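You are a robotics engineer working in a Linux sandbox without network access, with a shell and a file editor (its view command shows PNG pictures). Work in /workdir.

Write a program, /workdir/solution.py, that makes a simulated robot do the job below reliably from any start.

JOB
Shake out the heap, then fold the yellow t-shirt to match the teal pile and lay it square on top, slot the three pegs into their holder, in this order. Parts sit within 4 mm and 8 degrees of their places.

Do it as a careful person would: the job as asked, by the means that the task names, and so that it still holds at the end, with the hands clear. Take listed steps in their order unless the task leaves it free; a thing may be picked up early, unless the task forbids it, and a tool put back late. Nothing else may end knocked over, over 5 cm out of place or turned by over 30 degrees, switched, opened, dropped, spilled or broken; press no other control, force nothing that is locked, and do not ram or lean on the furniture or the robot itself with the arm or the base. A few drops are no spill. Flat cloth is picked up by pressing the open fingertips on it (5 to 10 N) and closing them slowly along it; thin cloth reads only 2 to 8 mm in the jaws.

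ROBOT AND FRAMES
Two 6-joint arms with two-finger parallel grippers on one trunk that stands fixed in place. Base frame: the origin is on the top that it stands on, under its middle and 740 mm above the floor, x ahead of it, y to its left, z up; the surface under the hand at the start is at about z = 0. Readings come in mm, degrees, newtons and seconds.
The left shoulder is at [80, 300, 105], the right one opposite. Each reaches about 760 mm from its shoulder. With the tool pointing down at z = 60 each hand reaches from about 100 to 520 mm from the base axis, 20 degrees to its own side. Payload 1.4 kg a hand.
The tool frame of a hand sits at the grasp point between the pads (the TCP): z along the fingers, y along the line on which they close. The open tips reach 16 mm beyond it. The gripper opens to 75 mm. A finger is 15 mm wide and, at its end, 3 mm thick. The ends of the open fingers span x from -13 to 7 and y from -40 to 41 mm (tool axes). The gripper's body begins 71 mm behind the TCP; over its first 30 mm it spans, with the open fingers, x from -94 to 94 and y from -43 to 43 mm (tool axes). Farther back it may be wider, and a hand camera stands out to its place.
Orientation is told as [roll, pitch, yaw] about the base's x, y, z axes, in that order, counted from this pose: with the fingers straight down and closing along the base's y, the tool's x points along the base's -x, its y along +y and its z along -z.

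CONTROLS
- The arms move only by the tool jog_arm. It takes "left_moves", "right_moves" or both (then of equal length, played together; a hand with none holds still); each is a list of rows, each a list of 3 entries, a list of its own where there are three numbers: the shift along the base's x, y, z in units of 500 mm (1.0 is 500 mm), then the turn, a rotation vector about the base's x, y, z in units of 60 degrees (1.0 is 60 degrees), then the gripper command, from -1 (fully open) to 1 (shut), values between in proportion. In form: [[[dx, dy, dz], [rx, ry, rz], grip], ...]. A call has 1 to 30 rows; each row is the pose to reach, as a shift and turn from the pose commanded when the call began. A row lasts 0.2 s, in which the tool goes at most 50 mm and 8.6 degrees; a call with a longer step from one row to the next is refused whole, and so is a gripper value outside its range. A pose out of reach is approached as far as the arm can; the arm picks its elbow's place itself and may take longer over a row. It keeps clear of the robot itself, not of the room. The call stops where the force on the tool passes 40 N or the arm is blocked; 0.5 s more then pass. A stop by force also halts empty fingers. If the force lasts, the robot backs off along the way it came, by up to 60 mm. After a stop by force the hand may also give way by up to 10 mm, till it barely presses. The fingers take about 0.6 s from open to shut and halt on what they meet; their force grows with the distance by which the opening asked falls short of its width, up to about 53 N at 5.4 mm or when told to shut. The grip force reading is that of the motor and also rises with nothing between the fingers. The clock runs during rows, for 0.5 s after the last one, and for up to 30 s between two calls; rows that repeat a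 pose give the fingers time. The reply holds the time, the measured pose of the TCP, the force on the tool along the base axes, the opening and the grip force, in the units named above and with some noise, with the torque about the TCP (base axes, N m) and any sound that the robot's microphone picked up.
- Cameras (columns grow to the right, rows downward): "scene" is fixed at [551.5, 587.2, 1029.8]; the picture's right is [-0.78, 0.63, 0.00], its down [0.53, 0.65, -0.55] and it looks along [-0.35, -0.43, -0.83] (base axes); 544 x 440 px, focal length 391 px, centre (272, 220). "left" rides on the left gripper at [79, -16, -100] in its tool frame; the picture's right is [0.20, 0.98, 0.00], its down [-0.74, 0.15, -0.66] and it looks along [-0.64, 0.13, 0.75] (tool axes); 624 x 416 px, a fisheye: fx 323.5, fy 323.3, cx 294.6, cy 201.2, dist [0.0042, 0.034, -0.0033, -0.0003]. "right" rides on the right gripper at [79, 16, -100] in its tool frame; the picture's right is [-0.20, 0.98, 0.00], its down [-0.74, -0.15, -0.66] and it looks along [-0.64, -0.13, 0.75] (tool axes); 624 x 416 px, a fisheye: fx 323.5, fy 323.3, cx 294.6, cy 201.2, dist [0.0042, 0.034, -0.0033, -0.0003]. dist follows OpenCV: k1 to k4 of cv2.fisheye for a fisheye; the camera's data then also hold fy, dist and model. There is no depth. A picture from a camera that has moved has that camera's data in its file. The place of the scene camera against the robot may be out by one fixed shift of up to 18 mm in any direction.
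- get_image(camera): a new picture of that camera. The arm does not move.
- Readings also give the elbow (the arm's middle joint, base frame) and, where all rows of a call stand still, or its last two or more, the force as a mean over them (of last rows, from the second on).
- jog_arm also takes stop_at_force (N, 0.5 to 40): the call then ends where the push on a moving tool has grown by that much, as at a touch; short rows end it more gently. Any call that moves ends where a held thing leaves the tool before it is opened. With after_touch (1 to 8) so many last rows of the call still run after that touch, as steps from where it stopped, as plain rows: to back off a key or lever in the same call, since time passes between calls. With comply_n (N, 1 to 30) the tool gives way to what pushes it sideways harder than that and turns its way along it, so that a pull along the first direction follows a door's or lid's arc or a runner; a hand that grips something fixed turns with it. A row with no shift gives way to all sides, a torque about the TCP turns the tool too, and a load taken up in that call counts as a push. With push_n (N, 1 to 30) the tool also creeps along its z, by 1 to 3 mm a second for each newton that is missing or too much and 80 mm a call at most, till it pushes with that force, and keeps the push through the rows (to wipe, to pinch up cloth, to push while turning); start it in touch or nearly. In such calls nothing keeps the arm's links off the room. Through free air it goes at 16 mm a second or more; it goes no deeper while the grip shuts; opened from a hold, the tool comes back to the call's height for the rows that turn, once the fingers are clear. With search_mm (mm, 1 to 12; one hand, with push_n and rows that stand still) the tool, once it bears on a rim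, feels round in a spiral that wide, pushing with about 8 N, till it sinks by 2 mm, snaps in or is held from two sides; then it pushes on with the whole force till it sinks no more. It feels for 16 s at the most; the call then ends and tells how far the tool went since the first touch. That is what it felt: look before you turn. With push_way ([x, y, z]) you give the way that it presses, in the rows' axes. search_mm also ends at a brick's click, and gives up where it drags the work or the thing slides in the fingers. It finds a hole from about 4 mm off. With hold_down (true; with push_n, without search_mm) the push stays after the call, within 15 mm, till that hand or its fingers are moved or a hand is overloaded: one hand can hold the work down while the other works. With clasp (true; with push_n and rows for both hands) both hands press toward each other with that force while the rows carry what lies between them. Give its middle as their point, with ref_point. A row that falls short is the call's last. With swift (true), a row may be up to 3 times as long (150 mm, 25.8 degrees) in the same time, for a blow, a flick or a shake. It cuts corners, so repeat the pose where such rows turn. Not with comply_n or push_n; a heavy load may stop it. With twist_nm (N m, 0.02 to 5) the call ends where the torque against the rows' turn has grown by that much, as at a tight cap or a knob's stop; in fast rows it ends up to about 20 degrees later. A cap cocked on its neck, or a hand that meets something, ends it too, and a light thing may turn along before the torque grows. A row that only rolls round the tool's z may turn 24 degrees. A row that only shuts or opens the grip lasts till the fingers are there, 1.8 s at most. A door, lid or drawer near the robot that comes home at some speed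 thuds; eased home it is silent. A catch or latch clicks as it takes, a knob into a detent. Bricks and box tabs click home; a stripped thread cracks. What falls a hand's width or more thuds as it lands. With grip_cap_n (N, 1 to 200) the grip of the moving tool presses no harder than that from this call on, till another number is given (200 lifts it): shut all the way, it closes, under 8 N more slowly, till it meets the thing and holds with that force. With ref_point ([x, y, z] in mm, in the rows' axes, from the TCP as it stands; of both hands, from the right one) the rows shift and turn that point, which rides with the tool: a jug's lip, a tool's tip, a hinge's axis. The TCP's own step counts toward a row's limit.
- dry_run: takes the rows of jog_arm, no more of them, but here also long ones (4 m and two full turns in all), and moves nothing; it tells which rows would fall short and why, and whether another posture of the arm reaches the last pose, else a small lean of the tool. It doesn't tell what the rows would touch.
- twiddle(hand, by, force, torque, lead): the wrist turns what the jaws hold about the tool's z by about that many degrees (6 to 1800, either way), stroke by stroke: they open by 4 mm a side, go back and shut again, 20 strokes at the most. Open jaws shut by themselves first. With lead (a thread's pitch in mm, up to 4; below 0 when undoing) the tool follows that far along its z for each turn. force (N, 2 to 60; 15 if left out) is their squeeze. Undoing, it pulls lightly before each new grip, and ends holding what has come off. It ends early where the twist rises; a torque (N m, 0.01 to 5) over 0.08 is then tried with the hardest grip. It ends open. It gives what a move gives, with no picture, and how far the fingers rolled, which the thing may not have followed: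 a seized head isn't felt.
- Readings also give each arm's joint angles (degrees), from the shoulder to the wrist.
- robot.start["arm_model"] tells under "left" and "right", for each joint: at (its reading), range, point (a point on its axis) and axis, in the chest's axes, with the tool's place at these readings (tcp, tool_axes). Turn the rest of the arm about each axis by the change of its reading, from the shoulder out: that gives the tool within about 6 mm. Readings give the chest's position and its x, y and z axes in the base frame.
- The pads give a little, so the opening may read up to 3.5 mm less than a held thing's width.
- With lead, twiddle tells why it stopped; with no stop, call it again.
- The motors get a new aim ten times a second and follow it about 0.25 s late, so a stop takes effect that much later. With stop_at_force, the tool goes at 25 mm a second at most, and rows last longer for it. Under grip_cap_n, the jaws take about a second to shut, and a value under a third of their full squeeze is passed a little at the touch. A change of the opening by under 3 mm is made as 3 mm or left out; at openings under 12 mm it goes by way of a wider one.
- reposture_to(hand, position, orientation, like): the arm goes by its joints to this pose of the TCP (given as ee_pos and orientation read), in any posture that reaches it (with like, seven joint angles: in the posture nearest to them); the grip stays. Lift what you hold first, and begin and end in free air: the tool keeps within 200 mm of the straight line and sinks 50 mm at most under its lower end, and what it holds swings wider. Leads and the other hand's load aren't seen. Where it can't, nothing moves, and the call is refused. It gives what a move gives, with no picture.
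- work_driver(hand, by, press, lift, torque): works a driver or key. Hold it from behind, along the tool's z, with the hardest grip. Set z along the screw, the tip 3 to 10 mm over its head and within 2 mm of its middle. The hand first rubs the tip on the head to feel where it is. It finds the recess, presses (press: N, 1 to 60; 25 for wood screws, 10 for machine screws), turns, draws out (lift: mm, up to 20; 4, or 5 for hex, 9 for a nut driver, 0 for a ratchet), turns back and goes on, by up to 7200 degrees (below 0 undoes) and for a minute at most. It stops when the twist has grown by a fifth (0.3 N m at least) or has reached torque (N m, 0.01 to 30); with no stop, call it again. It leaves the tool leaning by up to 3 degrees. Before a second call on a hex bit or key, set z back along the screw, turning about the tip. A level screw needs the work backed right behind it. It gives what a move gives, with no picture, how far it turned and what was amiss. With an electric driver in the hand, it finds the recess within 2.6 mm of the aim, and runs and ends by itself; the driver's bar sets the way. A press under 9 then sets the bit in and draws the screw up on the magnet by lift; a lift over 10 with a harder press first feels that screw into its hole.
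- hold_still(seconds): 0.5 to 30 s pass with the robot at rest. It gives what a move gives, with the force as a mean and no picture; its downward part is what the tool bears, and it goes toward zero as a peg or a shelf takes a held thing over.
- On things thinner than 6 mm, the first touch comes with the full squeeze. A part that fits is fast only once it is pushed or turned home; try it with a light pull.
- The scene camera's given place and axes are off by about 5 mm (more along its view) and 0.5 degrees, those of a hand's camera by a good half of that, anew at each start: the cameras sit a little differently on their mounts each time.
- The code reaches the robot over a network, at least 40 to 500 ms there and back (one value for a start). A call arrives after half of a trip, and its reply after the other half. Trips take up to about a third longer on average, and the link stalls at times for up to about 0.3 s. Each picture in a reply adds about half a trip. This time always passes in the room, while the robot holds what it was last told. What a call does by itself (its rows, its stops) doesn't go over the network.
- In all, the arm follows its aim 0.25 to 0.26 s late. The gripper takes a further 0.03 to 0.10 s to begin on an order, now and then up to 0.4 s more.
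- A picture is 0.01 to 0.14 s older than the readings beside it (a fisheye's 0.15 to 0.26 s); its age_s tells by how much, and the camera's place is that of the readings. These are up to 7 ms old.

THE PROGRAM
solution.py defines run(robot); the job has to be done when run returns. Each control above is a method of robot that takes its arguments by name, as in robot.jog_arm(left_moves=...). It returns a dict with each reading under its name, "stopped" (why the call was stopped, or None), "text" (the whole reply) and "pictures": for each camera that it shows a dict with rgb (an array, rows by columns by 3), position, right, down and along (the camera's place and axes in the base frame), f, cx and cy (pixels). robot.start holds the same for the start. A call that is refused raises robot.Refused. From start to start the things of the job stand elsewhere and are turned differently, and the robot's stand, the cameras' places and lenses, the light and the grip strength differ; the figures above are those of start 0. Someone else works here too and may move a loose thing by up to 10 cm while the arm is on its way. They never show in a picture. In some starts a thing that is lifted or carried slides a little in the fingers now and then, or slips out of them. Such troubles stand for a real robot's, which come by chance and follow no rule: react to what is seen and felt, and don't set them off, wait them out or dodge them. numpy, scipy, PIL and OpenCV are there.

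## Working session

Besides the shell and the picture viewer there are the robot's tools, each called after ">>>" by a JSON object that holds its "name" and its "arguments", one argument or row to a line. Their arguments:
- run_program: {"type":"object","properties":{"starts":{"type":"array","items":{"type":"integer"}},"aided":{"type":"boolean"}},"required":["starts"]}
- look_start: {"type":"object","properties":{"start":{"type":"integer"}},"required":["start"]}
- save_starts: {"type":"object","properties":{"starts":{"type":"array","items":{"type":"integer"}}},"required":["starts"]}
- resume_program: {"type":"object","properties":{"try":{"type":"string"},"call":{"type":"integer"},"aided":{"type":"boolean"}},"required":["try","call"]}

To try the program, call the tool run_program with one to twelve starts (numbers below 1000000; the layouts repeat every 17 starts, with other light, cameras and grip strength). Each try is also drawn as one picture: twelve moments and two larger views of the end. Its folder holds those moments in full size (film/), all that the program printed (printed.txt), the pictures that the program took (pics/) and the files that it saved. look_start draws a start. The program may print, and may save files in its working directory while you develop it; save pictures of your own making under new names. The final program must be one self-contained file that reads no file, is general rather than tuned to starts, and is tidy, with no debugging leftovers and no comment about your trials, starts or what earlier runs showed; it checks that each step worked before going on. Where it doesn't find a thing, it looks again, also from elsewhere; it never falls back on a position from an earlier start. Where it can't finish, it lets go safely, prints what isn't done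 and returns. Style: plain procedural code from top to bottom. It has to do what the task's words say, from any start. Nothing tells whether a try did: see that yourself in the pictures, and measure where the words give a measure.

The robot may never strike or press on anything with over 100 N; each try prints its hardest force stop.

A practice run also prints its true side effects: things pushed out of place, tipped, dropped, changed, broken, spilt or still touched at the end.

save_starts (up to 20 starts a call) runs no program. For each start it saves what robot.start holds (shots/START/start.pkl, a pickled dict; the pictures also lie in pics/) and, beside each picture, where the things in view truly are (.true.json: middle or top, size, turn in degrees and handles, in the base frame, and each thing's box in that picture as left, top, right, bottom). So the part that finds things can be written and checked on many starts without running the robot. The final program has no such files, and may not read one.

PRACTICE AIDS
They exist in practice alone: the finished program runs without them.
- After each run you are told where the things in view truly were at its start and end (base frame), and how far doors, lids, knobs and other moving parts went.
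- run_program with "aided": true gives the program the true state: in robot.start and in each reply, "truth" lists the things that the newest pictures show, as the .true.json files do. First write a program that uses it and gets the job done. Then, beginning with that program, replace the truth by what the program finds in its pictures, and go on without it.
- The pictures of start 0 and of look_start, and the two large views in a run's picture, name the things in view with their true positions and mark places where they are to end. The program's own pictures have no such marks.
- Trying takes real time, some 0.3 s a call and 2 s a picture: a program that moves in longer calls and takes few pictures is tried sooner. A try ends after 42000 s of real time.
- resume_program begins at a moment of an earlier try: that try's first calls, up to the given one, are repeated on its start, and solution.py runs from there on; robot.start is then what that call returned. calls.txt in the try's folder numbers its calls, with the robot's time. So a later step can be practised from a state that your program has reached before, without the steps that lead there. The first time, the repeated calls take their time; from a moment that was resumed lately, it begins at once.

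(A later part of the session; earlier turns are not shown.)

>>> {"name": "run_program", "arguments": {
  "starts": [1,2,3,4,6,8,12,13,15,16],
  "aided": true
}}

```text
start 1: the program ran to its end; ended at 291 s after 188 calls; force stops 0; side effects: none; picture: runs/025_start1/film.png
truly, at the start (base frame, mm): yellow t-shirt middle [347.0, 174.0, 33.0], its own corners (two of the hem, then the upper outer ends) [[412.0, 177.0, 2.0], [357.0, 179.0, 1.0], [319.0, 272.0, 1.0], [404.0, 96.0, 6.0]], the middle of its top edge [265.0, 180.0, 2.0], 20% lying open; peg holder middle [500.0, -392.0, 8.0], turned 86.0 degrees; red peg middle [501.0, -587.0, 17.0], turned 93.0 degrees; red peg middle [498.0, -540.0, 17.0], turned 93.0 degrees; red peg middle [496.0, -493.0, 17.0], turned 93.0 degrees; folded teal t-shirt middle [275.0, -494.0, 39.0], turned 96.0 degrees; folded teal t-shirt middle [274.0, -501.0, 18.0], turned 93.0 degrees; laundry board middle [278.0, -497.0, 4.0], turned 95.0 degrees; checked napkin middle [223.0, -722.0, 25.0], its own corners [[254.0, -725.0, 1.0], [195.0, -649.0, 5.0], [148.0, -725.0, 39.0], [313.0, -754.0, 2.0]], 20% lying open; clothes peg board middle [498.0, -540.0, 4.0], turned 93.0 degrees
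truly, at the end (base frame, mm): yellow t-shirt middle [347.0, 174.0, 33.0], its own corners (two of the hem, then the upper outer ends) [[412.0, 177.0, 2.0], [357.0, 179.0, 1.0], [319.0, 272.0, 1.0], [404.0, 96.0, 6.0]], the middle of its top edge [265.0, 180.0, 2.0], 20% lying open; peg holder middle [460.0, -383.0, 8.0], turned 88.0 degrees; red peg middle [457.0, -413.0, 17.0], turned 87.0 degrees; red peg middle [457.0, -383.0, 21.0], turned 87.0 degrees; red peg middle [460.0, -353.0, 17.0], turned 88.0 degrees; folded teal t-shirt middle [275.0, -494.0, 39.0], turned 96.0 degrees; folded teal t-shirt middle [274.0, -501.0, 18.0], turned 93.0 degrees; laundry board middle [278.0, -497.0, 4.0], turned 95.0 degrees; clothes peg board middle [499.0, -540.0, 4.0], turned 93.0 degrees; checked napkin middle [223.0, -722.0, 25.0], its own corners [[254.0, -725.0, 1.0], [195.0, -649.0, 5.0], [148.0, -725.0, 39.0], [313.0, -754.0, 2.0]], 20% lying open
Trying again, as the peg does not go into its slot

start 2: the program ran to its end; ended at 176 s after 120 calls; force stops 0; side effects: none; picture: runs/025_start2/film.png
truly, at the start (base frame, mm): yellow t-shirt middle [357.0, 186.0, 33.0], its own corners (two of the hem, then the upper outer ends) [[292.0, 183.0, 2.0], [347.0, 181.0, 1.0], [385.0, 88.0, 1.0], [300.0, 264.0, 6.0]], the middle of its top edge [439.0, 180.0, 2.0], 20% lying open; peg holder middle [494.0, -391.0, 8.0], turned 91.0 degrees; red peg middle [490.0, -585.0, 17.0], turned 87.0 degrees; red peg middle [493.0, -538.0, 17.0], turned 87.0 degrees; red peg middle [495.0, -491.0, 17.0], turned 87.0 degrees; folded teal t-shirt middle [284.0, -519.0, 39.0], turned 90.0 degrees; folded teal t-shirt middle [285.0, -522.0,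 18.0], turned 88.0 degrees; laundry board middle [287.0, -522.0, 4.0], turned 89.0 degrees; checked napkin middle [223.0, -722.0, 25.0], its own corners [[254.0, -725.0, 1.0], [195.0, -649.0, 5.0], [148.0, -725.0, 39.0], [313.0, -754.0, 2.0]], 20% lying open; clothes peg board middle [493.0, -538.0, 4.0], turned 87.0 degrees
truly, at the end (base frame, mm): yellow t-shirt middle [357.0, 186.0, 33.0], its own corners (two of the hem, then the upper outer ends) [[292.0, 183.0, 2.0], [347.0, 181.0, 1.0], [385.0, 88.0, 1.0], [300.0, 264.0, 6.0]], the middle of its top edge [439.0, 180.0, 2.0], 20% lying open; peg holder middle [484.0, -378.0, 8.0], turned 89.0 degrees; red peg middle [482.0, -409.0, 17.0], turned 89.0 degrees; red peg middle [482.0, -378.0, 17.0], turned 89.0 degrees; red peg middle [482.0, -348.0, 21.0], turned 89.0 degrees; clothes peg board middle [493.0, -538.0, 4.0], turned 87.0 degrees; folded teal t-shirt middle [284.0, -519.0, 39.0], turned 90.0 degrees; folded teal t-shirt middle [285.0, -522.0, 18.0], turned 88.0 degrees; laundry board middle [287.0, -522.0, 4.0], turned 89.0 degrees; checked napkin middle [223.0, -722.0, 25.0], its own corners [[254.0, -725.0, 1.0], [195.0, -649.0, 5.0], [148.0, -725.0, 39.0], [313.0, -754.0, 2.0]], 20% lying open
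Trying again, as the holder is not where it was seen

start 3: the program ran to its end; ended at 118 s after 91 calls; force stops 0; side effects: none; picture: runs/025_start3/film.png
truly, at the start (base frame, mm): yellow t-shirt middle [357.0, 186.0, 33.0], its own corners (two of the hem, then the upper outer ends) [[292.0, 183.0, 2.0], [347.0, 181.0, 1.0], [385.0, 88.0, 1.0], [300.0, 264.0, 6.0]], the middle of its top edge [439.0, 180.0, 2.0], 20% lying open; peg holder middle [493.0, -392.0, 8.0], turned 84.0 degrees; red peg middle [497.0, -587.0, 17.0], turned 90.0 degrees; red peg middle [497.0, -540.0, 17.0], turned 90.0 degrees; red peg middle [497.0, -493.0, 17.0], turned 90.0 degrees; folded teal t-shirt middle [282.0, -498.0, 39.0], turned 91.0 degrees; folded teal t-shirt middle [284.0, -501.0, 18.0], turned 89.0 degrees; laundry board middle [285.0, -501.0, 4.0], turned 90.0 degrees; checked napkin middle [223.0, -722.0, 25.0], its own corners [[254.0, -725.0, 1.0], [195.0, -649.0, 5.0], [148.0, -725.0, 39.0], [313.0, -754.0, 2.0]], 20% lying open; clothes peg board middle [497.0, -540.0, 4.0], turned 90.0 degrees; goods board middle [282.0, 325.0, -236.0], turned 90.0 degrees; seeder beak board middle [257.0, -625.0, -232.0], turned 90.0 degrees; cup board middle [337.0, 130.0, -225.0], turned 90.0 degrees; seeder cover board middle [257.0, -365.0, -230.0], turned 90.0 degrees
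truly, at the end (base frame, mm): yellow t-shirt middle [357.0, 186.0, 33.0], its own corners (two of the hem, then the upper outer ends) [[292.0, 183.0, 2.0], [347.0, 181.0, 1.0], [385.0, 88.0, 1.0], [300.0, 264.0, 6.0]], the middle of its top edge [439.0, 180.0, 2.0], 20% lying open; peg holder middle [479.0, -384.0, 8.0], turned 81.0 degrees; red peg middle [473.0, -414.0, 20.0], turned 81.0 degrees; red peg middle [477.0, -384.0, 17.0], turned 80.0 degrees; red peg middle [482.0, -354.0, 17.0], turned 82.0 degrees; folded teal t-shirt middle [282.0, -498.0, 39.0], turned 91.0 degrees; clothes peg board middle [497.0, -540.0, 4.0], turned 90.0 degrees; folded teal t-shirt middle [284.0, -501.0, 18.0], turned 89.0 degrees; laundry board middle [285.0, -501.0, 4.0], turned 90.0 degrees; checked napkin middle [223.0, -722.0, 25.0], its own corners [[254.0, -725.0, 1.0], [195.0, -649.0, 5.0], [148.0, -725.0, 39.0], [313.0, -754.0, 2.0]], 20% lying open; seeder cover board middle [257.0, -365.0, -230.0], turned 90.0 degrees; seeder beak board middle [257.0, -625.0, -232.0], turned 90.0 degrees

start 4: the program ran to its end; ended at 175 s after 139 calls; force stops 0; side effects: none; picture: runs/025_start4/film.png
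truly, at the start (base frame, mm): yellow t-shirt middle [347.0, 174.0, 33.0], its own corners (two of the hem, then the upper outer ends) [[412.0, 177.0, 2.0], [357.0, 179.0, 1.0], [319.0, 272.0, 1.0], [404.0, 96.0, 6.0]], the middle of its top edge [265.0, 180.0, 2.0], 20% lying open; peg holder middle [497.0, -395.0, 8.0], turned 90.0 degrees; red peg middle [499.0, -588.0, 17.0], turned 90.0 degrees; red peg middle [499.0, -541.0, 17.0], turned 90.0 degrees; red peg middle [499.0, -494.0, 17.0], turned 90.0 degrees; folded teal t-shirt middle [277.0, -469.0, 39.0], turned 95.0 degrees; folded teal t-shirt middle [276.0, -475.0, 18.0], turned 93.0 degrees; laundry board middle [280.0, -471.0, 4.0], turned 94.0 degrees; checked napkin middle [223.0, -722.0, 25.0], its own corners [[254.0, -725.0, 1.0], [195.0, -649.0, 5.0], [148.0, -725.0, 39.0], [313.0, -754.0, 2.0]], 20% lying open; clothes peg board middle [499.0, -541.0, 4.0], turned 90.0 degrees
truly, at the end (base frame, mm): yellow t-shirt middle [347.0, 174.0, 33.0], its own corners (two of the hem, then the upper outer ends) [[412.0, 177.0, 2.0], [357.0, 179.0, 1.0], [319.0, 272.0, 1.0], [404.0, 96.0, 6.0]], the middle of its top edge [265.0, 180.0, 2.0], 20% lying open; peg holder middle [481.0, -392.0, 8.0], turned 88.0 degrees; red peg middle [478.0, -422.0, 17.0], turned 89.0 degrees; red peg middle [481.0, -393.0, 17.0], turned 88.0 degrees; red peg middle [481.0, -363.0, 17.0], turned 88.0 degrees; clothes peg board middle [499.0, -541.0, 4.0], turned 90.0 degrees; folded teal t-shirt middle [277.0, -469.0, 39.0], turned 95.0 degrees; folded teal t-shirt middle [276.0, -475.0, 18.0], turned 93.0 degrees; laundry board middle [280.0, -471.0, 4.0], turned 94.0 degrees; checked napkin middle [223.0,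 -722.0, 25.0], its own corners [[254.0, -725.0, 1.0], [195.0, -649.0, 5.0], [148.0, -725.0, 39.0], [313.0, -754.0, 2.0]], 20% lying open

start 6: the program ran to its end; ended at 156 s after 115 calls; force stops 0; side effects: none; picture: runs/025_start6/film.png
truly, at the start (base frame, mm): yellow t-shirt middle [357.0, 186.0, 33.0], its own corners (two of the hem, then the upper outer ends) [[292.0, 183.0, 2.0], [347.0, 181.0, 1.0], [385.0, 88.0, 1.0], [300.0, 264.0, 6.0]], the middle of its top edge [439.0, 180.0, 2.0], 20% lying open; peg holder middle [497.0, -395.0, 8.0], turned 90.0 degrees; red peg middle [497.0, -587.0, 17.0], turned 90.0 degrees; red peg middle [497.0, -540.0, 17.0], turned 90.0 degrees; red peg middle [497.0, -493.0, 17.0], turned 90.0 degrees; folded teal t-shirt middle [287.0, -481.0, 39.0], turned 87.0 degrees; folded teal t-shirt middle [288.0, -481.0, 18.0], turned 85.0 degrees; laundry board middle [289.0, -484.0, 4.0], turned 86.0 degrees; checked napkin middle [223.0, -722.0, 25.0], its own corners [[254.0, -725.0, 1.0], [195.0, -649.0, 5.0], [148.0, -725.0, 39.0], [313.0, -754.0, 2.0]], 20% lying open; clothes peg board middle [497.0, -540.0, 4.0], turned 90.0 degrees
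truly, at the end (base frame, mm): yellow t-shirt middle [357.0, 186.0, 33.0], its own corners (two of the hem, then the upper outer ends) [[292.0, 183.0, 2.0], [347.0, 181.0, 1.0], [385.0, 88.0, 1.0], [300.0, 264.0, 6.0]], the middle of its top edge [439.0, 180.0, 2.0], 20% lying open; peg holder middle [481.0, -390.0, 8.0], turned 89.0 degrees; red peg middle [497.0, -587.0, 17.0], turned 90.0 degrees; red peg middle [479.0, -390.0, 17.0], turned 89.0 degrees; red peg middle [480.0, -360.0, 17.0], turned 89.0 degrees; folded teal t-shirt middle [287.0, -481.0, 39.0], turned 87.0 degrees; folded teal t-shirt middle [288.0, -481.0, 18.0], turned 85.0 degrees; laundry board middle [289.0, -484.0, 4.0], turned 86.0 degrees; checked napkin middle [223.0, -722.0, 25.0], its own corners [[254.0, -725.0, 1.0], [195.0, -649.0, 5.0], [148.0, -725.0, 39.0], [313.0, -754.0, 2.0]], 20% lying open; clothes peg board middle [497.0, -540.0, 4.0], turned 90.0 degrees
Trying again, as the peg is not where it was seen
STOPPED the holder or a peg is not in sight

start 8: the program ran to its end; ended at 206 s after 172 calls; force stops 0; side effects: none; picture: runs/025_start8/film.png
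truly, at the start (base frame, mm): yellow t-shirt middle [347.0, 174.0, 33.0], its own corners (two of the hem, then the upper outer ends) [[412.0, 177.0, 2.0], [357.0, 179.0, 1.0], [319.0, 272.0, 1.0], [404.0, 96.0, 6.0]], the middle of its top edge [265.0, 180.0, 2.0], 20% lying open; peg holder middle [497.0, -396.0, 8.0], turned 86.0 degrees; red peg middle [497.0, -587.0, 17.0], turned 90.0 degrees; red peg middle [497.0, -540.0, 17.0], turned 90.0 degrees; red peg middle [497.0, -493.0, 17.0], turned 90.0 degrees; folded teal t-shirt middle [284.0, -476.0, 39.0], turned 95.0 degrees; folded teal t-shirt middle [283.0, -482.0, 18.0], turned 92.0 degrees; laundry board middle [287.0, -479.0, 4.0], turned 93.0 degrees; checked napkin middle [223.0, -722.0, 25.0], its own corners [[254.0, -725.0, 1.0], [195.0, -649.0, 5.0], [148.0, -725.0, 39.0], [313.0, -754.0, 2.0]], 20% lying open; clothes peg board middle [497.0, -540.0, 4.0], turned 90.0 degrees
truly, at the end (base frame, mm): yellow t-shirt middle [347.0, 174.0, 33.0], its own corners (two of the hem, then the upper outer ends) [[412.0, 177.0, 2.0], [357.0, 179.0, 1.0], [319.0, 272.0, 1.0], [404.0, 96.0, 6.0]], the middle of its top edge [265.0, 180.0, 2.0], 20% lying open; peg holder middle [472.0, -399.0, 8.0], turned 82.0 degrees; red peg middle [466.0, -429.0, 17.0], turned 82.0 degrees; red peg middle [469.0, -399.0, 21.0], turned 83.0 degrees; red peg middle [475.0, -368.0, 17.0], turned 82.0 degrees; folded teal t-shirt middle [282.0, -477.0, 39.0], turned 95.0 degrees; folded teal t-shirt middle [282.0, -483.0, 18.0], turned 92.0 degrees; laundry board middle [285.0, -480.0, 4.0], turned 93.0 degrees; clothes peg board middle [497.0, -540.0, 4.0], turned 90.0 degrees
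Trying again, as the holder is not where it was seen

start 12: the program ran to its end; ended at 127 s after 92 calls; force stops 0; side effects: none; picture: runs/025_start12/film.png
truly, at the start (base frame, mm): yellow t-shirt middle [347.0, 324.0, 33.0], its own corners (two of the hem, then the upper outer ends) [[412.0, 327.0, 2.0], [357.0, 329.0, 1.0], [319.0, 422.0, 1.0], [404.0, 246.0, 6.0]], the middle of its top edge [265.0, 330.0, 2.0], 20% lying open; peg holder middle [513.0, -240.0, 8.0], turned 84.0 degrees; red peg middle [509.0, -446.0, 17.0], turned 88.0 degrees; red peg middle [511.0, -399.0, 17.0], turned 88.0 degrees; red peg middle [512.0, -352.0, 17.0], turned 88.0 degrees; folded teal t-shirt middle [280.0, -321.0, 39.0], turned 92.0 degrees; folded teal t-shirt middle [282.0, -325.0, 18.0], turned 89.0 degrees; laundry board middle [283.0, -324.0, 4.0], turned 91.0 degrees; clothes peg board middle [511.0, -399.0, 4.0], turned 88.0 degrees; checked napkin middle [223.0, -572.0, 25.0], its own corners [[254.0, -575.0, 1.0], [195.0, -499.0, 5.0], [148.0, -575.0, 39.0], [313.0, -604.0, 2.0]], 20% lying open
truly, at the end (base frame, mm): yellow t-shirt middle [347.0, 324.0, 33.0], its own corners (two of the hem, then the upper outer ends) [[412.0, 327.0, 2.0], [357.0, 329.0, 1.0], [319.0, 422.0, 1.0], [404.0, 246.0, 6.0]], the middle of its top edge [265.0, 330.0, 2.0], 20% lying open; peg holder middle [504.0, -248.0, 8.0], turned 84.0 degrees; red peg middle [499.0, -278.0, 17.0], turned 84.0 degrees; red peg middle [502.0, -248.0, 17.0], turned 84.0 degrees; red peg middle [506.0, -219.0, 17.0], turned 84.0 degrees; clothes peg board middle [511.0, -399.0, 4.0], turned 88.0 degrees; folded teal t-shirt middle [280.0, -321.0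, 39.0], turned 92.0 degrees; folded teal t-shirt middle [282.0, -325.0, 18.0], turned 89.0 degrees; laundry board middle [283.0, -324.0, 4.0], turned 91.0 degrees; checked napkin middle [223.0, -572.0, 25.0], its own corners [[254.0, -575.0, 1.0], [195.0, -499.0, 5.0], [148.0, -575.0, 39.0], [313.0, -604.0, 2.0]], 20% lying open

start 13: the program ran to its end; ended at 129 s after 95 calls; force stops 0; side effects: none; picture: runs/025_start13/film.png
truly, at the start (base frame, mm): yellow t-shirt middle [347.0, 174.0, 33.0], its own corners (two of the hem, then the upper outer ends) [[412.0, 177.0, 2.0], [357.0, 179.0, 1.0], [319.0, 272.0, 1.0], [404.0, 96.0, 6.0]], the middle of its top edge [265.0, 180.0, 2.0], 20% lying open; peg holder middle [505.0, -397.0, 8.0], turned 88.0 degrees; red peg middle [489.0, -597.0, 17.0], turned 89.0 degrees; red peg middle [489.0, -550.0, 17.0], turned 89.0 degrees; red peg middle [490.0, -503.0, 17.0], turned 89.0 degrees; folded teal t-shirt middle [279.0, -495.0, 39.0], turned 89.0 degrees; folded teal t-shirt middle [280.0, -497.0, 18.0], turned 87.0 degrees; laundry board middle [281.0, -498.0, 4.0], turned 88.0 degrees; checked napkin middle [223.0, -722.0, 25.0], its own corners [[254.0, -725.0, 1.0], [195.0, -649.0, 5.0], [148.0, -725.0, 39.0], [313.0, -754.0, 2.0]], 20% lying open; clothes peg board middle [489.0, -550.0, 4.0], turned 89.0 degrees
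truly, at the end (base frame, mm): yellow t-shirt middle [347.0, 174.0, 33.0], its own corners (two of the hem, then the upper outer ends) [[412.0, 177.0, 2.0], [357.0, 179.0, 1.0], [319.0, 272.0, 1.0], [404.0, 96.0, 6.0]], the middle of its top edge [265.0, 180.0, 2.0], 20% lying open; peg holder middle [490.0, -397.0, 8.0], turned 83.0 degrees; red peg middle [485.0, -428.0, 17.0], turned 83.0 degrees; red peg middle [488.0, -397.0, 17.0], turned 82.0 degrees; red peg middle [493.0, -367.0, 17.0], turned 83.0 degrees; clothes peg board middle [489.0, -550.0, 4.0], turned 89.0 degrees; folded teal t-shirt middle [279.0, -495.0, 39.0], turned 89.0 degrees; folded teal t-shirt middle [280.0, -497.0, 18.0], turned 87.0 degrees; laundry board middle [281.0, -498.0, 4.0], turned 88.0 degrees; checked napkin middle [223.0, -722.0, 25.0], its own corners [[254.0, -725.0, 1.0], [195.0, -649.0, 5.0], [148.0, -725.0, 39.0], [313.0, -754.0, 2.0]], 20% lying open

start 15: the program ran to its end; ended at 202 s after 156 calls; force stops 0; side effects: none; picture: runs/025_start15/film.png
truly, at the start (base frame, mm): yellow t-shirt middle [347.0, 174.0, 33.0], its own corners (two of the hem, then the upper outer ends) [[412.0, 177.0, 2.0], [357.0, 179.0, 1.0], [319.0, 272.0, 1.0], [404.0, 96.0, 6.0]], the middle of its top edge [265.0, 180.0, 2.0], 20% lying open; peg holder middle [497.0, -395.0, 8.0], turned 90.0 degrees; red peg middle [497.0, -587.0, 17.0], turned 90.0 degrees; red peg middle [497.0, -540.0, 17.0], turned 90.0 degrees; red peg middle [497.0, -493.0, 17.0], turned 90.0 degrees; folded teal t-shirt middle [290.0, -496.0, 39.0], turned 89.0 degrees; folded teal t-shirt middle [291.0, -498.0, 18.0], turned 87.0 degrees; laundry board middle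 [292.0, -499.0, 4.0], turned 88.0 degrees; checked napkin middle [223.0, -722.0, 25.0], its own corners [[254.0, -725.0, 1.0], [195.0, -649.0, 5.0], [148.0, -725.0, 39.0], [313.0, -754.0, 2.0]], 20% lying open; clothes peg board middle [497.0, -540.0, 4.0], turned 90.0 degrees
truly, at the end (base frame, mm): yellow t-shirt middle [347.0, 174.0, 33.0], its own corners (two of the hem, then the upper outer ends) [[412.0, 177.0, 2.0], [357.0, 179.0, 1.0], [319.0, 272.0, 1.0], [404.0, 96.0, 6.0]], the middle of its top edge [265.0, 180.0, 2.0], 20% lying open; peg holder middle [478.0, -404.0, 8.0], turned 88.0 degrees; red peg middle [470.0, -435.0, 21.0], turned 88.0 degrees; red peg middle [477.0, -404.0, 17.0], turned 88.0 degrees; red peg middle [478.0, -374.0, 17.0], turned 88.0 degrees; folded teal t-shirt middle [289.0, -496.0, 39.0], turned 89.0 degrees; folded teal t-shirt middle [291.0, -498.0, 18.0], turned 87.0 degrees; laundry board middle [292.0, -499.0, 4.0], turned 88.0 degrees; clothes peg board middle [497.0, -540.0, 4.0], turned 90.0 degrees; checked napkin middle [223.0, -722.0, 25.0], its own corners [[254.0, -725.0, 1.0], [195.0, -649.0, 5.0], [148.0, -725.0, 39.0], [313.0, -754.0, 2.0]], 20% lying open

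start 16: the program ran to its end; ended at 121 s after 99 calls; force stops 0; side effects: none; picture: runs/025_start16/film.png
truly, at the start (base frame, mm): yellow t-shirt middle [347.0, 174.0, 33.0], its own corners (two of the hem, then the upper outer ends) [[412.0, 177.0, 2.0], [357.0, 179.0, 1.0], [319.0, 272.0, 1.0], [404.0, 96.0, 6.0]], the middle of its top edge [265.0, 180.0, 2.0], 20% lying open; peg holder middle [497.0, -395.0, 8.0], turned 90.0 degrees; red peg middle [507.0, -586.0, 17.0], turned 89.0 degrees; red peg middle [508.0, -539.0, 17.0], turned 89.0 degrees; red peg middle [508.0, -492.0, 17.0], turned 89.0 degrees; folded teal t-shirt middle [274.0, -451.0, 39.0], turned 97.0 degrees; folded teal t-shirt middle [274.0, -458.0, 18.0], turned 95.0 degrees; laundry board middle [278.0, -453.0, 4.0], turned 96.0 degrees; checked napkin middle [223.0, -722.0, 25.0], its own corners [[254.0, -725.0, 1.0], [195.0, -649.0, 5.0], [148.0, -725.0, 39.0], [313.0, -754.0, 2.0]], 20% lying open; clothes peg board middle [508.0, -539.0, 4.0], turned 89.0 degrees
truly, at the end (base frame, mm): yellow t-shirt middle [347.0, 174.0, 33.0], its own corners (two of the hem, then the upper outer ends) [[412.0, 177.0, 2.0], [357.0, 179.0, 1.0], [319.0, 272.0, 1.0], [404.0, 96.0, 6.0]], the middle of its top edge [265.0, 180.0, 2.0], 20% lying open; peg holder middle [478.0, -397.0, 8.0], turned 91.0 degrees; red peg middle [475.0, -427.0, 21.0], turned 90.0 degrees; red peg middle [477.0, -398.0, 17.0], turned 91.0 degrees; red peg middle [476.0, -367.0, 17.0], turned 91.0 degrees; folded teal t-shirt middle [274.0, -451.0, 39.0], turned 97.0 degrees; folded teal t-shirt middle [274.0, -458.0, 18.0], turned 95.0 degrees; clothes peg board middle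 [508.0, -539.0, 4.0], turned 89.0 degrees; laundry board middle [278.0, -453.0, 4.0], turned 96.0 degrees; checked napkin middle [223.0, -722.0, 25.0], its own corners [[254.0, -725.0, 1.0], [195.0, -649.0, 5.0], [148.0, -725.0, 39.0], [313.0, -754.0, 2.0]], 20% lying open
```

```bash
cd /workdir; ls; ls src dev runs | head -150; wc -l src/*.py
```

```text
dev
old
pics
runs
shots
solution.py
src
start0
dev:
arms.py
cal.py
calfit.py
cam.py
col.pkl
e1.py
e2.py
e3.py
e4.py
e5.py
e6.py
ed.py
face.py
fake.py
fitcol.py
floorfit.py
ids.py
kin.py
lib0.py
lib1.py
lib2.py
lib3.py
loc.py
mont.py
peg2.py
pegerr.py
pf.py
pg.sh
pile.py
pin.py
pl.sh
ps.py
reg.py
s3.py
scan.py
seg_t.py
sh2.py
sheet.py
slot.py
st.sh
stk.py
tr.py
v_tmp.py
ws.txt

runs:
002_start3
003_start11
003_start3
003_start4
003_start6
003_start9
004_start1
004_start13
004_start15
004_start16
004_start2
004_start3
004_start4
004_start5
004_start6
004_start7
004_start8
004_start9
005_start1
005_start13
005_start15
005_start2
005_start3
005_start4
005_start6
005_start9
006_start1
006_start13
006_start15
006_start16
006_start2
006_start3
006_start4
006_start5
006_start6
006_start7
006_start8
006_start9
007_start1
008_start2
009_start1
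009_start2
010_start1
010_start2
012_start1
012_start13
012_start15
012_start16
012_start18
012_start21
012_start25
012_start30
012_start32
012_start33
012_start4
012_start8
013_start1
013_start2
013_start3
013_start4
013_start5
013_start6
014_start1
014_start13
014_start15
014_start16
014_start18
014_start2
014_start21
014_start25
014_start3
014_start4
014_start5
014_start8
015_start0
015_start1
015_start12
015_start13
015_start2
015_start3
015_start4
015_start5
015_start6
015_start7
015_start8
015_start9
016_start0
016_start1
016_start12
016_start13
016_start15
016_start16
016_start2
016_start3
016_start4
016_start5
016_start6
016_start8
017_start1
018_start4
019_start0
019_start1
019_start12
   328 src/a_arm.py
   298 src/b_see.py
   215 src/c_cloth.py
   374 src/d_shirt.py
   363 src/e_pegs.py
   112 src/fake.py
    11 src/fk.py
     1 src/ids.py
    50 src/job11.py
    32 src/job13.py
    58 src/job14.py
    48 src/job15.py
    18 src/job16.py
    32 src/job17.py
    11 src/job18.py
    41 src/job19.py
    40 src/job23.py
    10 src/job24.py
    41 src/z_dbg.py
  2083 total
```

```bash
cd /workdir; cat src/a_arm.py; cat src/build.sh
```

```text
import re
from itertools import product

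import cv2
import numpy as np
from scipy.ndimage import map_coordinates
from scipy.optimize import least_squares
from scipy.spatial.transform import Rotation as Rot

HANDS = ("left", "right")
SIDE = {"left": 1, "right": -1}
OTHER = {"left": "right", "right": "left"}
BASE = {"left": np.array([60.0, 300.0]), "right": np.array([60.0, -300.0])}
TOOL_DOWN = np.diag([-1.0, 1.0, -1.0])
TIP = np.array([-3.0, 0.0, 16.0])  # middle of the fingertips, in the tool frame
WRIST_TO_TIP = TIP + [43.5, 0, 166.5]
UP = np.array([0.0, 0.0, 1.0])
AHEAD = np.array([1.0, 0.0])
JOINT_RANGE = np.array([[-140, -84, 28, -83, -83, -113], [140, 114, 168, 83, 83, 113]])
# Balls that stand for the left arm (the right one mirrors y): link, centre in the link's frame, radius.
BALLS = np.array([
    [0, 0, 0, 137, 50], [0, 0, -10, 262, 58], [1, 0, -5, 70, 39], [1, 0, -5, 125, 25], [1, 0, -7, 180, 24],
    [1, -5, -19, 265, 22], [2, 0, -25, 49, 20], [2, -78, 0, 79, 30], [2, -35, 0, 79, 25], [3, 7, -13, 36, 20],
    [4, 8, 0, -83, 30], [4, -82, -38, -92, 14], [4, -88, 35, -92, 12], [4, 81, -23, -135, 14],
    [4, 70, 26, -98, 10], [4, -45, 0, -100, 25], [4, 3, 0, -10, 14]])
RADII = BALLS[:, 4]
ALONG_EDGE = (1, 0.12, 0.12)  # cloth bends freely about the fingertips' edge, the tool's x
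SAME_SLOPE = ((0.15, 1, 0.15), (0.15, 1, 0.15), (0.15, 13, 0.15))  # the jaws close as steeply as asked
SAME_FACING = ((0.2, 0.1, 0.1), (0.5, 8, 0.5), (0.2, 0.1, 0.1))  # what hangs from the jaws keeps facing the robot
# Usual errors and their spread: of the six joints and the hand's droop (degrees), then of a camera's mount
# (shifts in mm, turns in degrees).
ARM_ERRORS = np.array([[0, 0.2, 0.3, 0.9, 0, 0, 1.3, 0, 0, 0, 0, 0, 0],
                       [1.3, 0.5, 0.6, 1.8, 1.7, 2, 0.3, 1.5, 1.5, 1.5, 0.3, 0.3, 0.3]])
SCENE_ERRORS = np.array([[0, 0, 0, 0, 0, 0], [10, 10, 10, 0.4, 0.4, 0.5]])
ERRORS = {"left": ARM_ERRORS, "right": ARM_ERRORS, "scene": SCENE_ERRORS}

state = {}  # the robot, its newest readings and their errors, the openings asked of the jaws and what they pinch


class Setback(Exception):
    """A step did not work out."""


# ---------------------------------------------------------------- geometry

def unit(v):
    v = np.asarray(v, float)
    return v / (np.linalg.norm(v) + 1e-12)


def at(p, z):
    return np.array([p[0], p[1], z], float)


def left_of(d):
    return np.array([-d[1], d[0]])


def angle(d):
    return np.degrees(np.arctan2(d[1], d[0]))


def heading(degrees):
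    return np.array([np.cos(np.radians(degrees)), np.sin(np.radians(degrees))])


def turn(axis, degrees):
    """Rotations about one axis."""
    return Rot.from_rotvec(np.multiply.outer(np.radians(degrees), unit(axis))).as_matrix()


def tilt(lean):
    """Turn that leans the fingertips along `lean`, by its length in degrees."""
    return turn([lean[1], -lean[0], 0], np.hypot(*lean))


def tool(yaw, lean=(0, 0)):
    return tilt(lean) @ turn(UP, yaw) @ TOOL_DOWN


def axes_from(x, z):
    """Tool axes with this x, and z as near to the given one as that allows."""
    x = unit(x)
    z = unit(z - x * (x @ z))
    return np.column_stack([x, np.cross(z, x), z])


def turn_by(degrees):
    """The rotation with this rotation vector."""
    return cv2.Rodrigues(np.radians(degrees))[0]


def turn_between(Ra, Rb):
    return np.degrees(Rot.from_matrix(Rb @ Ra.T).as_rotvec())


def between(a, b, t):
    """The pose a share t of the way from a to b. A pose is (place of the fingertips, tool axes as columns)."""
    return a[0] + (b[0] - a[0]) * t, turn_by(turn_between(a[1], b[1]) * t) @ a[1]


# ---------------------------------------------------------------- arm model

def joints(hand, p, R):
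    """Joint angles for a pose or a stack of poses. Beyond reach the elbow bends backward."""
    wrist = p - R @ WRIST_TO_TIP - at(BASE[hand], 105)
    swing = np.arctan2(wrist[..., 1], wrist[..., 0])
    cos, sin = np.cos(swing)[..., None], np.sin(swing)[..., None]
    out, left, up = cos * R[..., 0, :] + sin * R[..., 1, :], cos * R[..., 1, :] - sin * R[..., 0, :], R[..., 2, :]
    pitch = np.arctan2(out[..., 2], up[..., 2]) % (2 * np.pi)
    r = np.hypot(wrist[..., 0], wrist[..., 1]) - 20 - 73.9 * np.sin(pitch)
    h = wrist[..., 2] - 73.9 * np.cos(pitch)
    c = (r * r + h * h - 264 ** 2 - 252.2 ** 2) / (2 * 264 * 252.2)
    bend = np.arccos(np.clip(c, -1, 1)) - np.maximum(0, c - 1)
    shoulder = np.arctan2(r, h) - np.arctan2(252.2 * np.sin(bend), 264 + 252.2 * np.cos(bend))
    elbow = bend + np.radians(13.77)
    x = out * np.cos(pitch)[..., None] - up * np.sin(pitch)[..., None]
    return np.degrees(np.stack([swing, shoulder, elbow, pitch - shoulder - elbow,
                                np.arcsin(np.clip(left[..., 2], -1, 1)), np.arctan2(-x[..., 1], x[..., 0])], -1))


def frames(hand, q):
    """Origins and axes of the links for a stack of joint angles; the last one is the tool's pose."""
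    x, y, z = np.eye(3)
    swing = turn(z, q[:, 0])
    upper, fore, wrist = [swing @ turn(y, a) for a in (q[:, 1], q[:, 1:3].sum(1) - 13.77, q[:, 1:4].sum(1))]
    neck = wrist @ turn(x, -q[:, 4])
    axes = [upper, fore, wrist, neck, neck @ turn(z, q[:, 5])]
    steps = [at(BASE[hand], 105) + 20 * swing @ x, 264 * upper @ z, 252.2 * fore @ z, 73.9 * wrist @ z,
             axes[4] @ WRIST_TO_TIP]
    return np.cumsum(steps, 0), np.array(axes)


def twists(hand, p, R, point):
    """How a point on the hand shifts and turns for one degree of each joint, and of the hand's droop."""
    origins, axes = [part[:, 0] for part in frames(hand, joints(hand, p, R)[None])]
    lines = np.array([UP, *[axes[0][:, 1]] * 3, -axes[2][:, 0], R[:, 2], np.cross(UP, R[:, 2])])
    pivots = np.array([at(BASE[hand], 0), *origins[[0, 1, 2, 3, 3, 2]]])
    return np.hstack([np.radians(np.cross(lines, point - pivots)), lines])


def trued(hand, p, R, sign=1):
    """The true pose for a read one, or with a sign of -1 the other way round."""
    twist = sign * state["errors"][hand][:7] @ twists(hand, p, R, p)
    return p + twist[:3], turn_by(twist[3:]) @ R


def balls(hand, q):
    """Centres of the arm's balls, for each row of joint angles."""
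    origins, axes = frames(hand, np.atleast_2d(q))
    link = BALLS[:, 0]
    return np.swapaxes(origins[link], 0, 1) + np.einsum("bnij,bj->nbi", axes[link], BALLS[:, 1:4] * [1, SIDE[hand], 1])


def gap(a, b):
    """Least distance between two arms, given by their balls."""
    return (np.linalg.norm(a[:, :, None] - b[:, None], axis=-1) - RADII[:, None] - RADII).min((1, 2))


def strain(hand, q, other, floor):
    """By how much postures break the joints' ranges or come too near the arm's own axis, the table,
    the trunk or the other arm."""
    own = balls(hand, q)
    shoulder, elbow, pitch = np.radians([q[:, 1], q[:, 1:3].sum(1) - 13.77, q[:, 1:4].sum(1)])
    excess = [
        (12 - 264 * np.sin(shoulder) - 252.2 * np.sin(elbow) - 73.9 * np.sin(pitch)) / 4,
        np.maximum(JOINT_RANGE[0] - q, q - JOINT_RANGE[1]).max(1),
        np.minimum(q[:, 2] - 123, q[:, 2] + 0.35 * q[:, 3] - 146),
        (50 - q[:, 2]) / 12,
        (floor + 6 + RADII - own[..., 2])[:, :-1].max(1),
        (58 + RADII - np.linalg.norm(own[..., :2], axis=-1)).max(1),
        (105 + RADII - np.linalg.norm(own - at(BASE[OTHER[hand]], 50), axis=-1)).max(1),
        np.zeros(len(q)) if other is None else (40 - gap(own, other)) / 2]
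    return (np.maximum(0, excess) ** 2).sum(0)


def plan(wishes, care=1, floor=0, before=None):
    """Tool axes, as near to each hand's wish as the arms can take them.

    A wish is (places, axes). `care` weighs the errors of the axes' components (base axes by tool axes);
    `before` holds the poses just before, to whose joint angles the new ones keep close.
    """
    dice = np.random.default_rng(0)
    best = {h: (before or wishes)[h][1] for h in wishes}
    arms = {h: None if h in wishes else balls(h, joints(h, *pose(h))) for h in HANDS}
    total = {}
    for spread in (30, 22, 15, 10, 6, 3, 1.5):
        for h, (places, wish) in wishes.items():
            turns = Rot.from_rotvec(dice.normal(0, spread, (120 if before else 500, 3)), degrees=True).as_matrix()
            R = np.concatenate([[best[h], wish], turns @ best[h]])
            cost = ((R - wish) ** 2 * care).sum((1, 2))
            for p in np.atleast_2d(places):
                q = joints(h, p, R)
                cost += strain(h, q, arms[OTHER[h]], floor) / 30 + (np.maximum(0, abs(q[:, 4]) - 55) / 50) ** 2
            if before:
                cost += (((q - joints(h, *before[h])) / 55) ** 4).sum(1)
            best[h], arms[h], total[h] = R[cost.argmin()], balls(h, q[cost.argmin()]), cost.min()
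    return best, sum(total.values())


def planned(stations, care, floor=0):
    """Stations (dicts of the hands' wished poses), cut short and given axes that the arms can take."""
    done = [{h: pose(h) for h in stations[0]}]
    for a, b in zip(done[:1] + list(stations), stations):
        count = 1 + int(max(max(np.linalg.norm(b[h][0] - a[h][0]) / 70,
                                np.linalg.norm(turn_between(a[h][1], b[h][1])) / 25) for h in b))
        for t in np.linspace(0, 1, count + 1)[1:]:
            wishes = {h: between(a[h], b[h], t) for h in b}
            axes, cost = plan(wishes, care, floor, done[-1])
            done.append({h: (wishes[h][0], axes[h]) for h in b})
            trace(done[-1], wishes, cost)  #dbg
    return done[1:]


# ---------------------------------------------------------------- moving

def reading(hand, name):
    return state["readings"][hand + "_" + name]


def read_pose(hand):
    R = Rot.from_euler("xyz", reading(hand, "orientation"), degrees=True).as_matrix() @ TOOL_DOWN
    return np.array(reading(hand, "ee_pos"), float) + R @ TIP, R


def pose(hand):
    return trued(hand, *read_pose(hand))


def rows_between(a, b, step, degrees):
    """How many rows of at most this step and turn lie between two stations (dicts of the hands' poses)."""
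    return max(max(np.linalg.norm(b[h][0] - b[h][1] @ TIP - a[h][0] + a[h][1] @ TIP) / step,
                   np.linalg.norm(turn_between(a[h][1], b[h][1])) / degrees) for h in a)


def play(rows, **options):
    """Play each hand's rows of (place, axes, opening); tells why they were stopped, if they were.

    A row that an arm cannot take ends a call. The next call then leads on to the row behind it.
    """
    origin, pace = {h: pose(h) for h in rows}, 3 if options.get("swift") else 1
    while all(rows.values()):
        lead = int(rows_between(origin, {h: own[0] for h, own in rows.items()}, 47 * pace, 8 * pace))
        call = {h: [*[(*between(origin[h], own[0], (k + 1) / (lead + 1)), own[0][2]) for k in range(lead)], *own][:30]
                for h, own in rows.items()}
        moves = {}
        for hand, own in call.items():
            p0, R0 = trued(hand, *origin[hand], -1)
            moves[hand + "_moves"] = []
            for place, axes, opening in own:
                p, R = trued(hand, place, axes, -1)
                moves[hand + "_moves"].append([((p - R @ TIP - p0 + R0 @ TIP) / 500).tolist(),
                                               (turn_between(R0, R) / 60).tolist(),
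                                               float(np.clip(1 - opening / 37.5, -1, 1))])
                state["opening"][hand] = opening
        reply = state["readings"] = state["robot"].jog_arm(**moves, **options)
        note(call)  #dbg
        if reply["stopped"]:
            return reply["stopped"]
        short = re.search(r"out of reach.*?row (\d+)", reply["text"])
        origin = {h: pose(h) if short else call[h][-1][:2] for h in rows}
        rows = {h: own[max(1, (int(short[1]) if short else 30) - lead):] for h, own in rows.items()}
    return None


def go(*stations, step=44, opening=None, wait=0, rest=0, **options):
    """Straight moves through stations (dicts of the hands' poses), in rows of at most `step` mm,
    with `wait` rows at the first station and `rest` rows at the last."""
    path = [{h: pose(h) for h in stations[0]}, *stations]
    degrees = 20 if options.get("swift") else 7.5
    total = np.cumsum([0] + [1e-6 + rows_between(a, b, step, degrees) for a, b in zip(path, path[1:])])
    marks = np.interp(np.linspace(0, total[-1], int(total[-1]) + 2)[1:], total, np.arange(len(path)))
    rows = {h: [] for h in path[0]}
    for mark in sorted([*marks, *[1] * wait, *[marks[-1]] * rest]):
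        i = min(int(mark), len(path) - 2)
        for h, own in rows.items():
            own.append((*between(path[i][h], path[i + 1][h], mark - i),
                        state["opening"][h] if opening is None else opening))
    return play(rows, **options)


def shifted(hands, shift):
    """The hands' poses, moved by one shift."""
    return {h: (pose(h)[0] + shift, pose(h)[1]) for h in hands}


def fly(goals, above=120, opening=None):
    """Quick moves of empty hands by their joints at a safe height, one after the other where they would meet."""
    ends = [{h: pose(h) for h in goals}, goals]
    if max(np.linalg.norm((goals[h][0] - pose(h)[0])[:2]) + np.linalg.norm(turn_between(goals[h][1], pose(h)[1]))
           for h in goals) < 50:
        return go(goals, opening=opening, rest=1)
    raised = []
    for end in ends:
        wishes = {h: (at(p, max(p[2], above)), R) for h, (p, R) in end.items()}
        axes = plan(wishes, floor=above - 40)[0]
        raised.append({h: (wishes[h][0], axes[h]) for h in goals})
    first, last = [{h: joints(h, *end.get(h, pose(h))) for h in HANDS} for end in raised]
    t = np.linspace(0, 1, 25)
    routes = []
    for share, lead in ((1, "left"), (0.7, "left"), (0.7, "right"), (0.5, "left"), (0.5, "right")):
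        q = {h: first[h] + np.outer(np.clip((t if h == lead else t - 1 + share) / share, 0, 1), last[h] - first[h])
             for h in HANDS}
        routes.append((sum(strain(h, q[h], balls(OTHER[h], q[OTHER[h]]), 0).max() for h in goals) - 40 * share, q))
    log('  fly', [round(r[0]) for r in routes])  #dbg
    tools = {h: [part[-1] for part in frames(h, q)] for h, q in min(routes, key=lambda r: r[0])[1].items()}
    middle = [{h: (at(tools[h][0][i], max(tools[h][0][i][2], above)), tools[h][1][i]) for h in goals}
              for i in range(len(t))]
    return go(*middle, goals, step=100, opening=opening, rest=1, swift=True)


def park(centre=(340, 0), radius=260):
    """Put the arms where they hide least of a patch of the table from the scene camera."""
    eye = np.array(state["robot"].start["pictures"]["scene"]["position"], float)
    spots = np.array([at(centre + r * radius * heading(a), 0) for r in (0.5, 1) for a in range(0, 360, 15)])
    sight = (eye - spots) / np.linalg.norm(eye - spots, axis=1)[:, None]
    goals = {}
    for hand in HANDS:
        options = []
        for swing, r in product((70, 100, 130), (250, 380)):
            out = heading(SIDE[hand] * swing)
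            goal = at(BASE[hand] + r * out, 150), tool(angle(out), out * 12)
            miss = np.linalg.norm(np.cross(balls(hand, joints(hand, *goal))[0, :, None] - spots, sight), axis=-1)
            options.append(((miss < np.maximum(RADII, 45)[:, None] + 25).any(0).sum() + swing / 100 + r / 1000, goal))
        goals[hand] = min(options, key=lambda o: o[0])[1]
    fly(goals, above=140)


cd /workdir/src; cat a_arm.py b_see.py c_cloth.py d_shirt.py $(ls e_*.py 2>/dev/null) z_dbg.py ids.py $1 > ../solution.py
```

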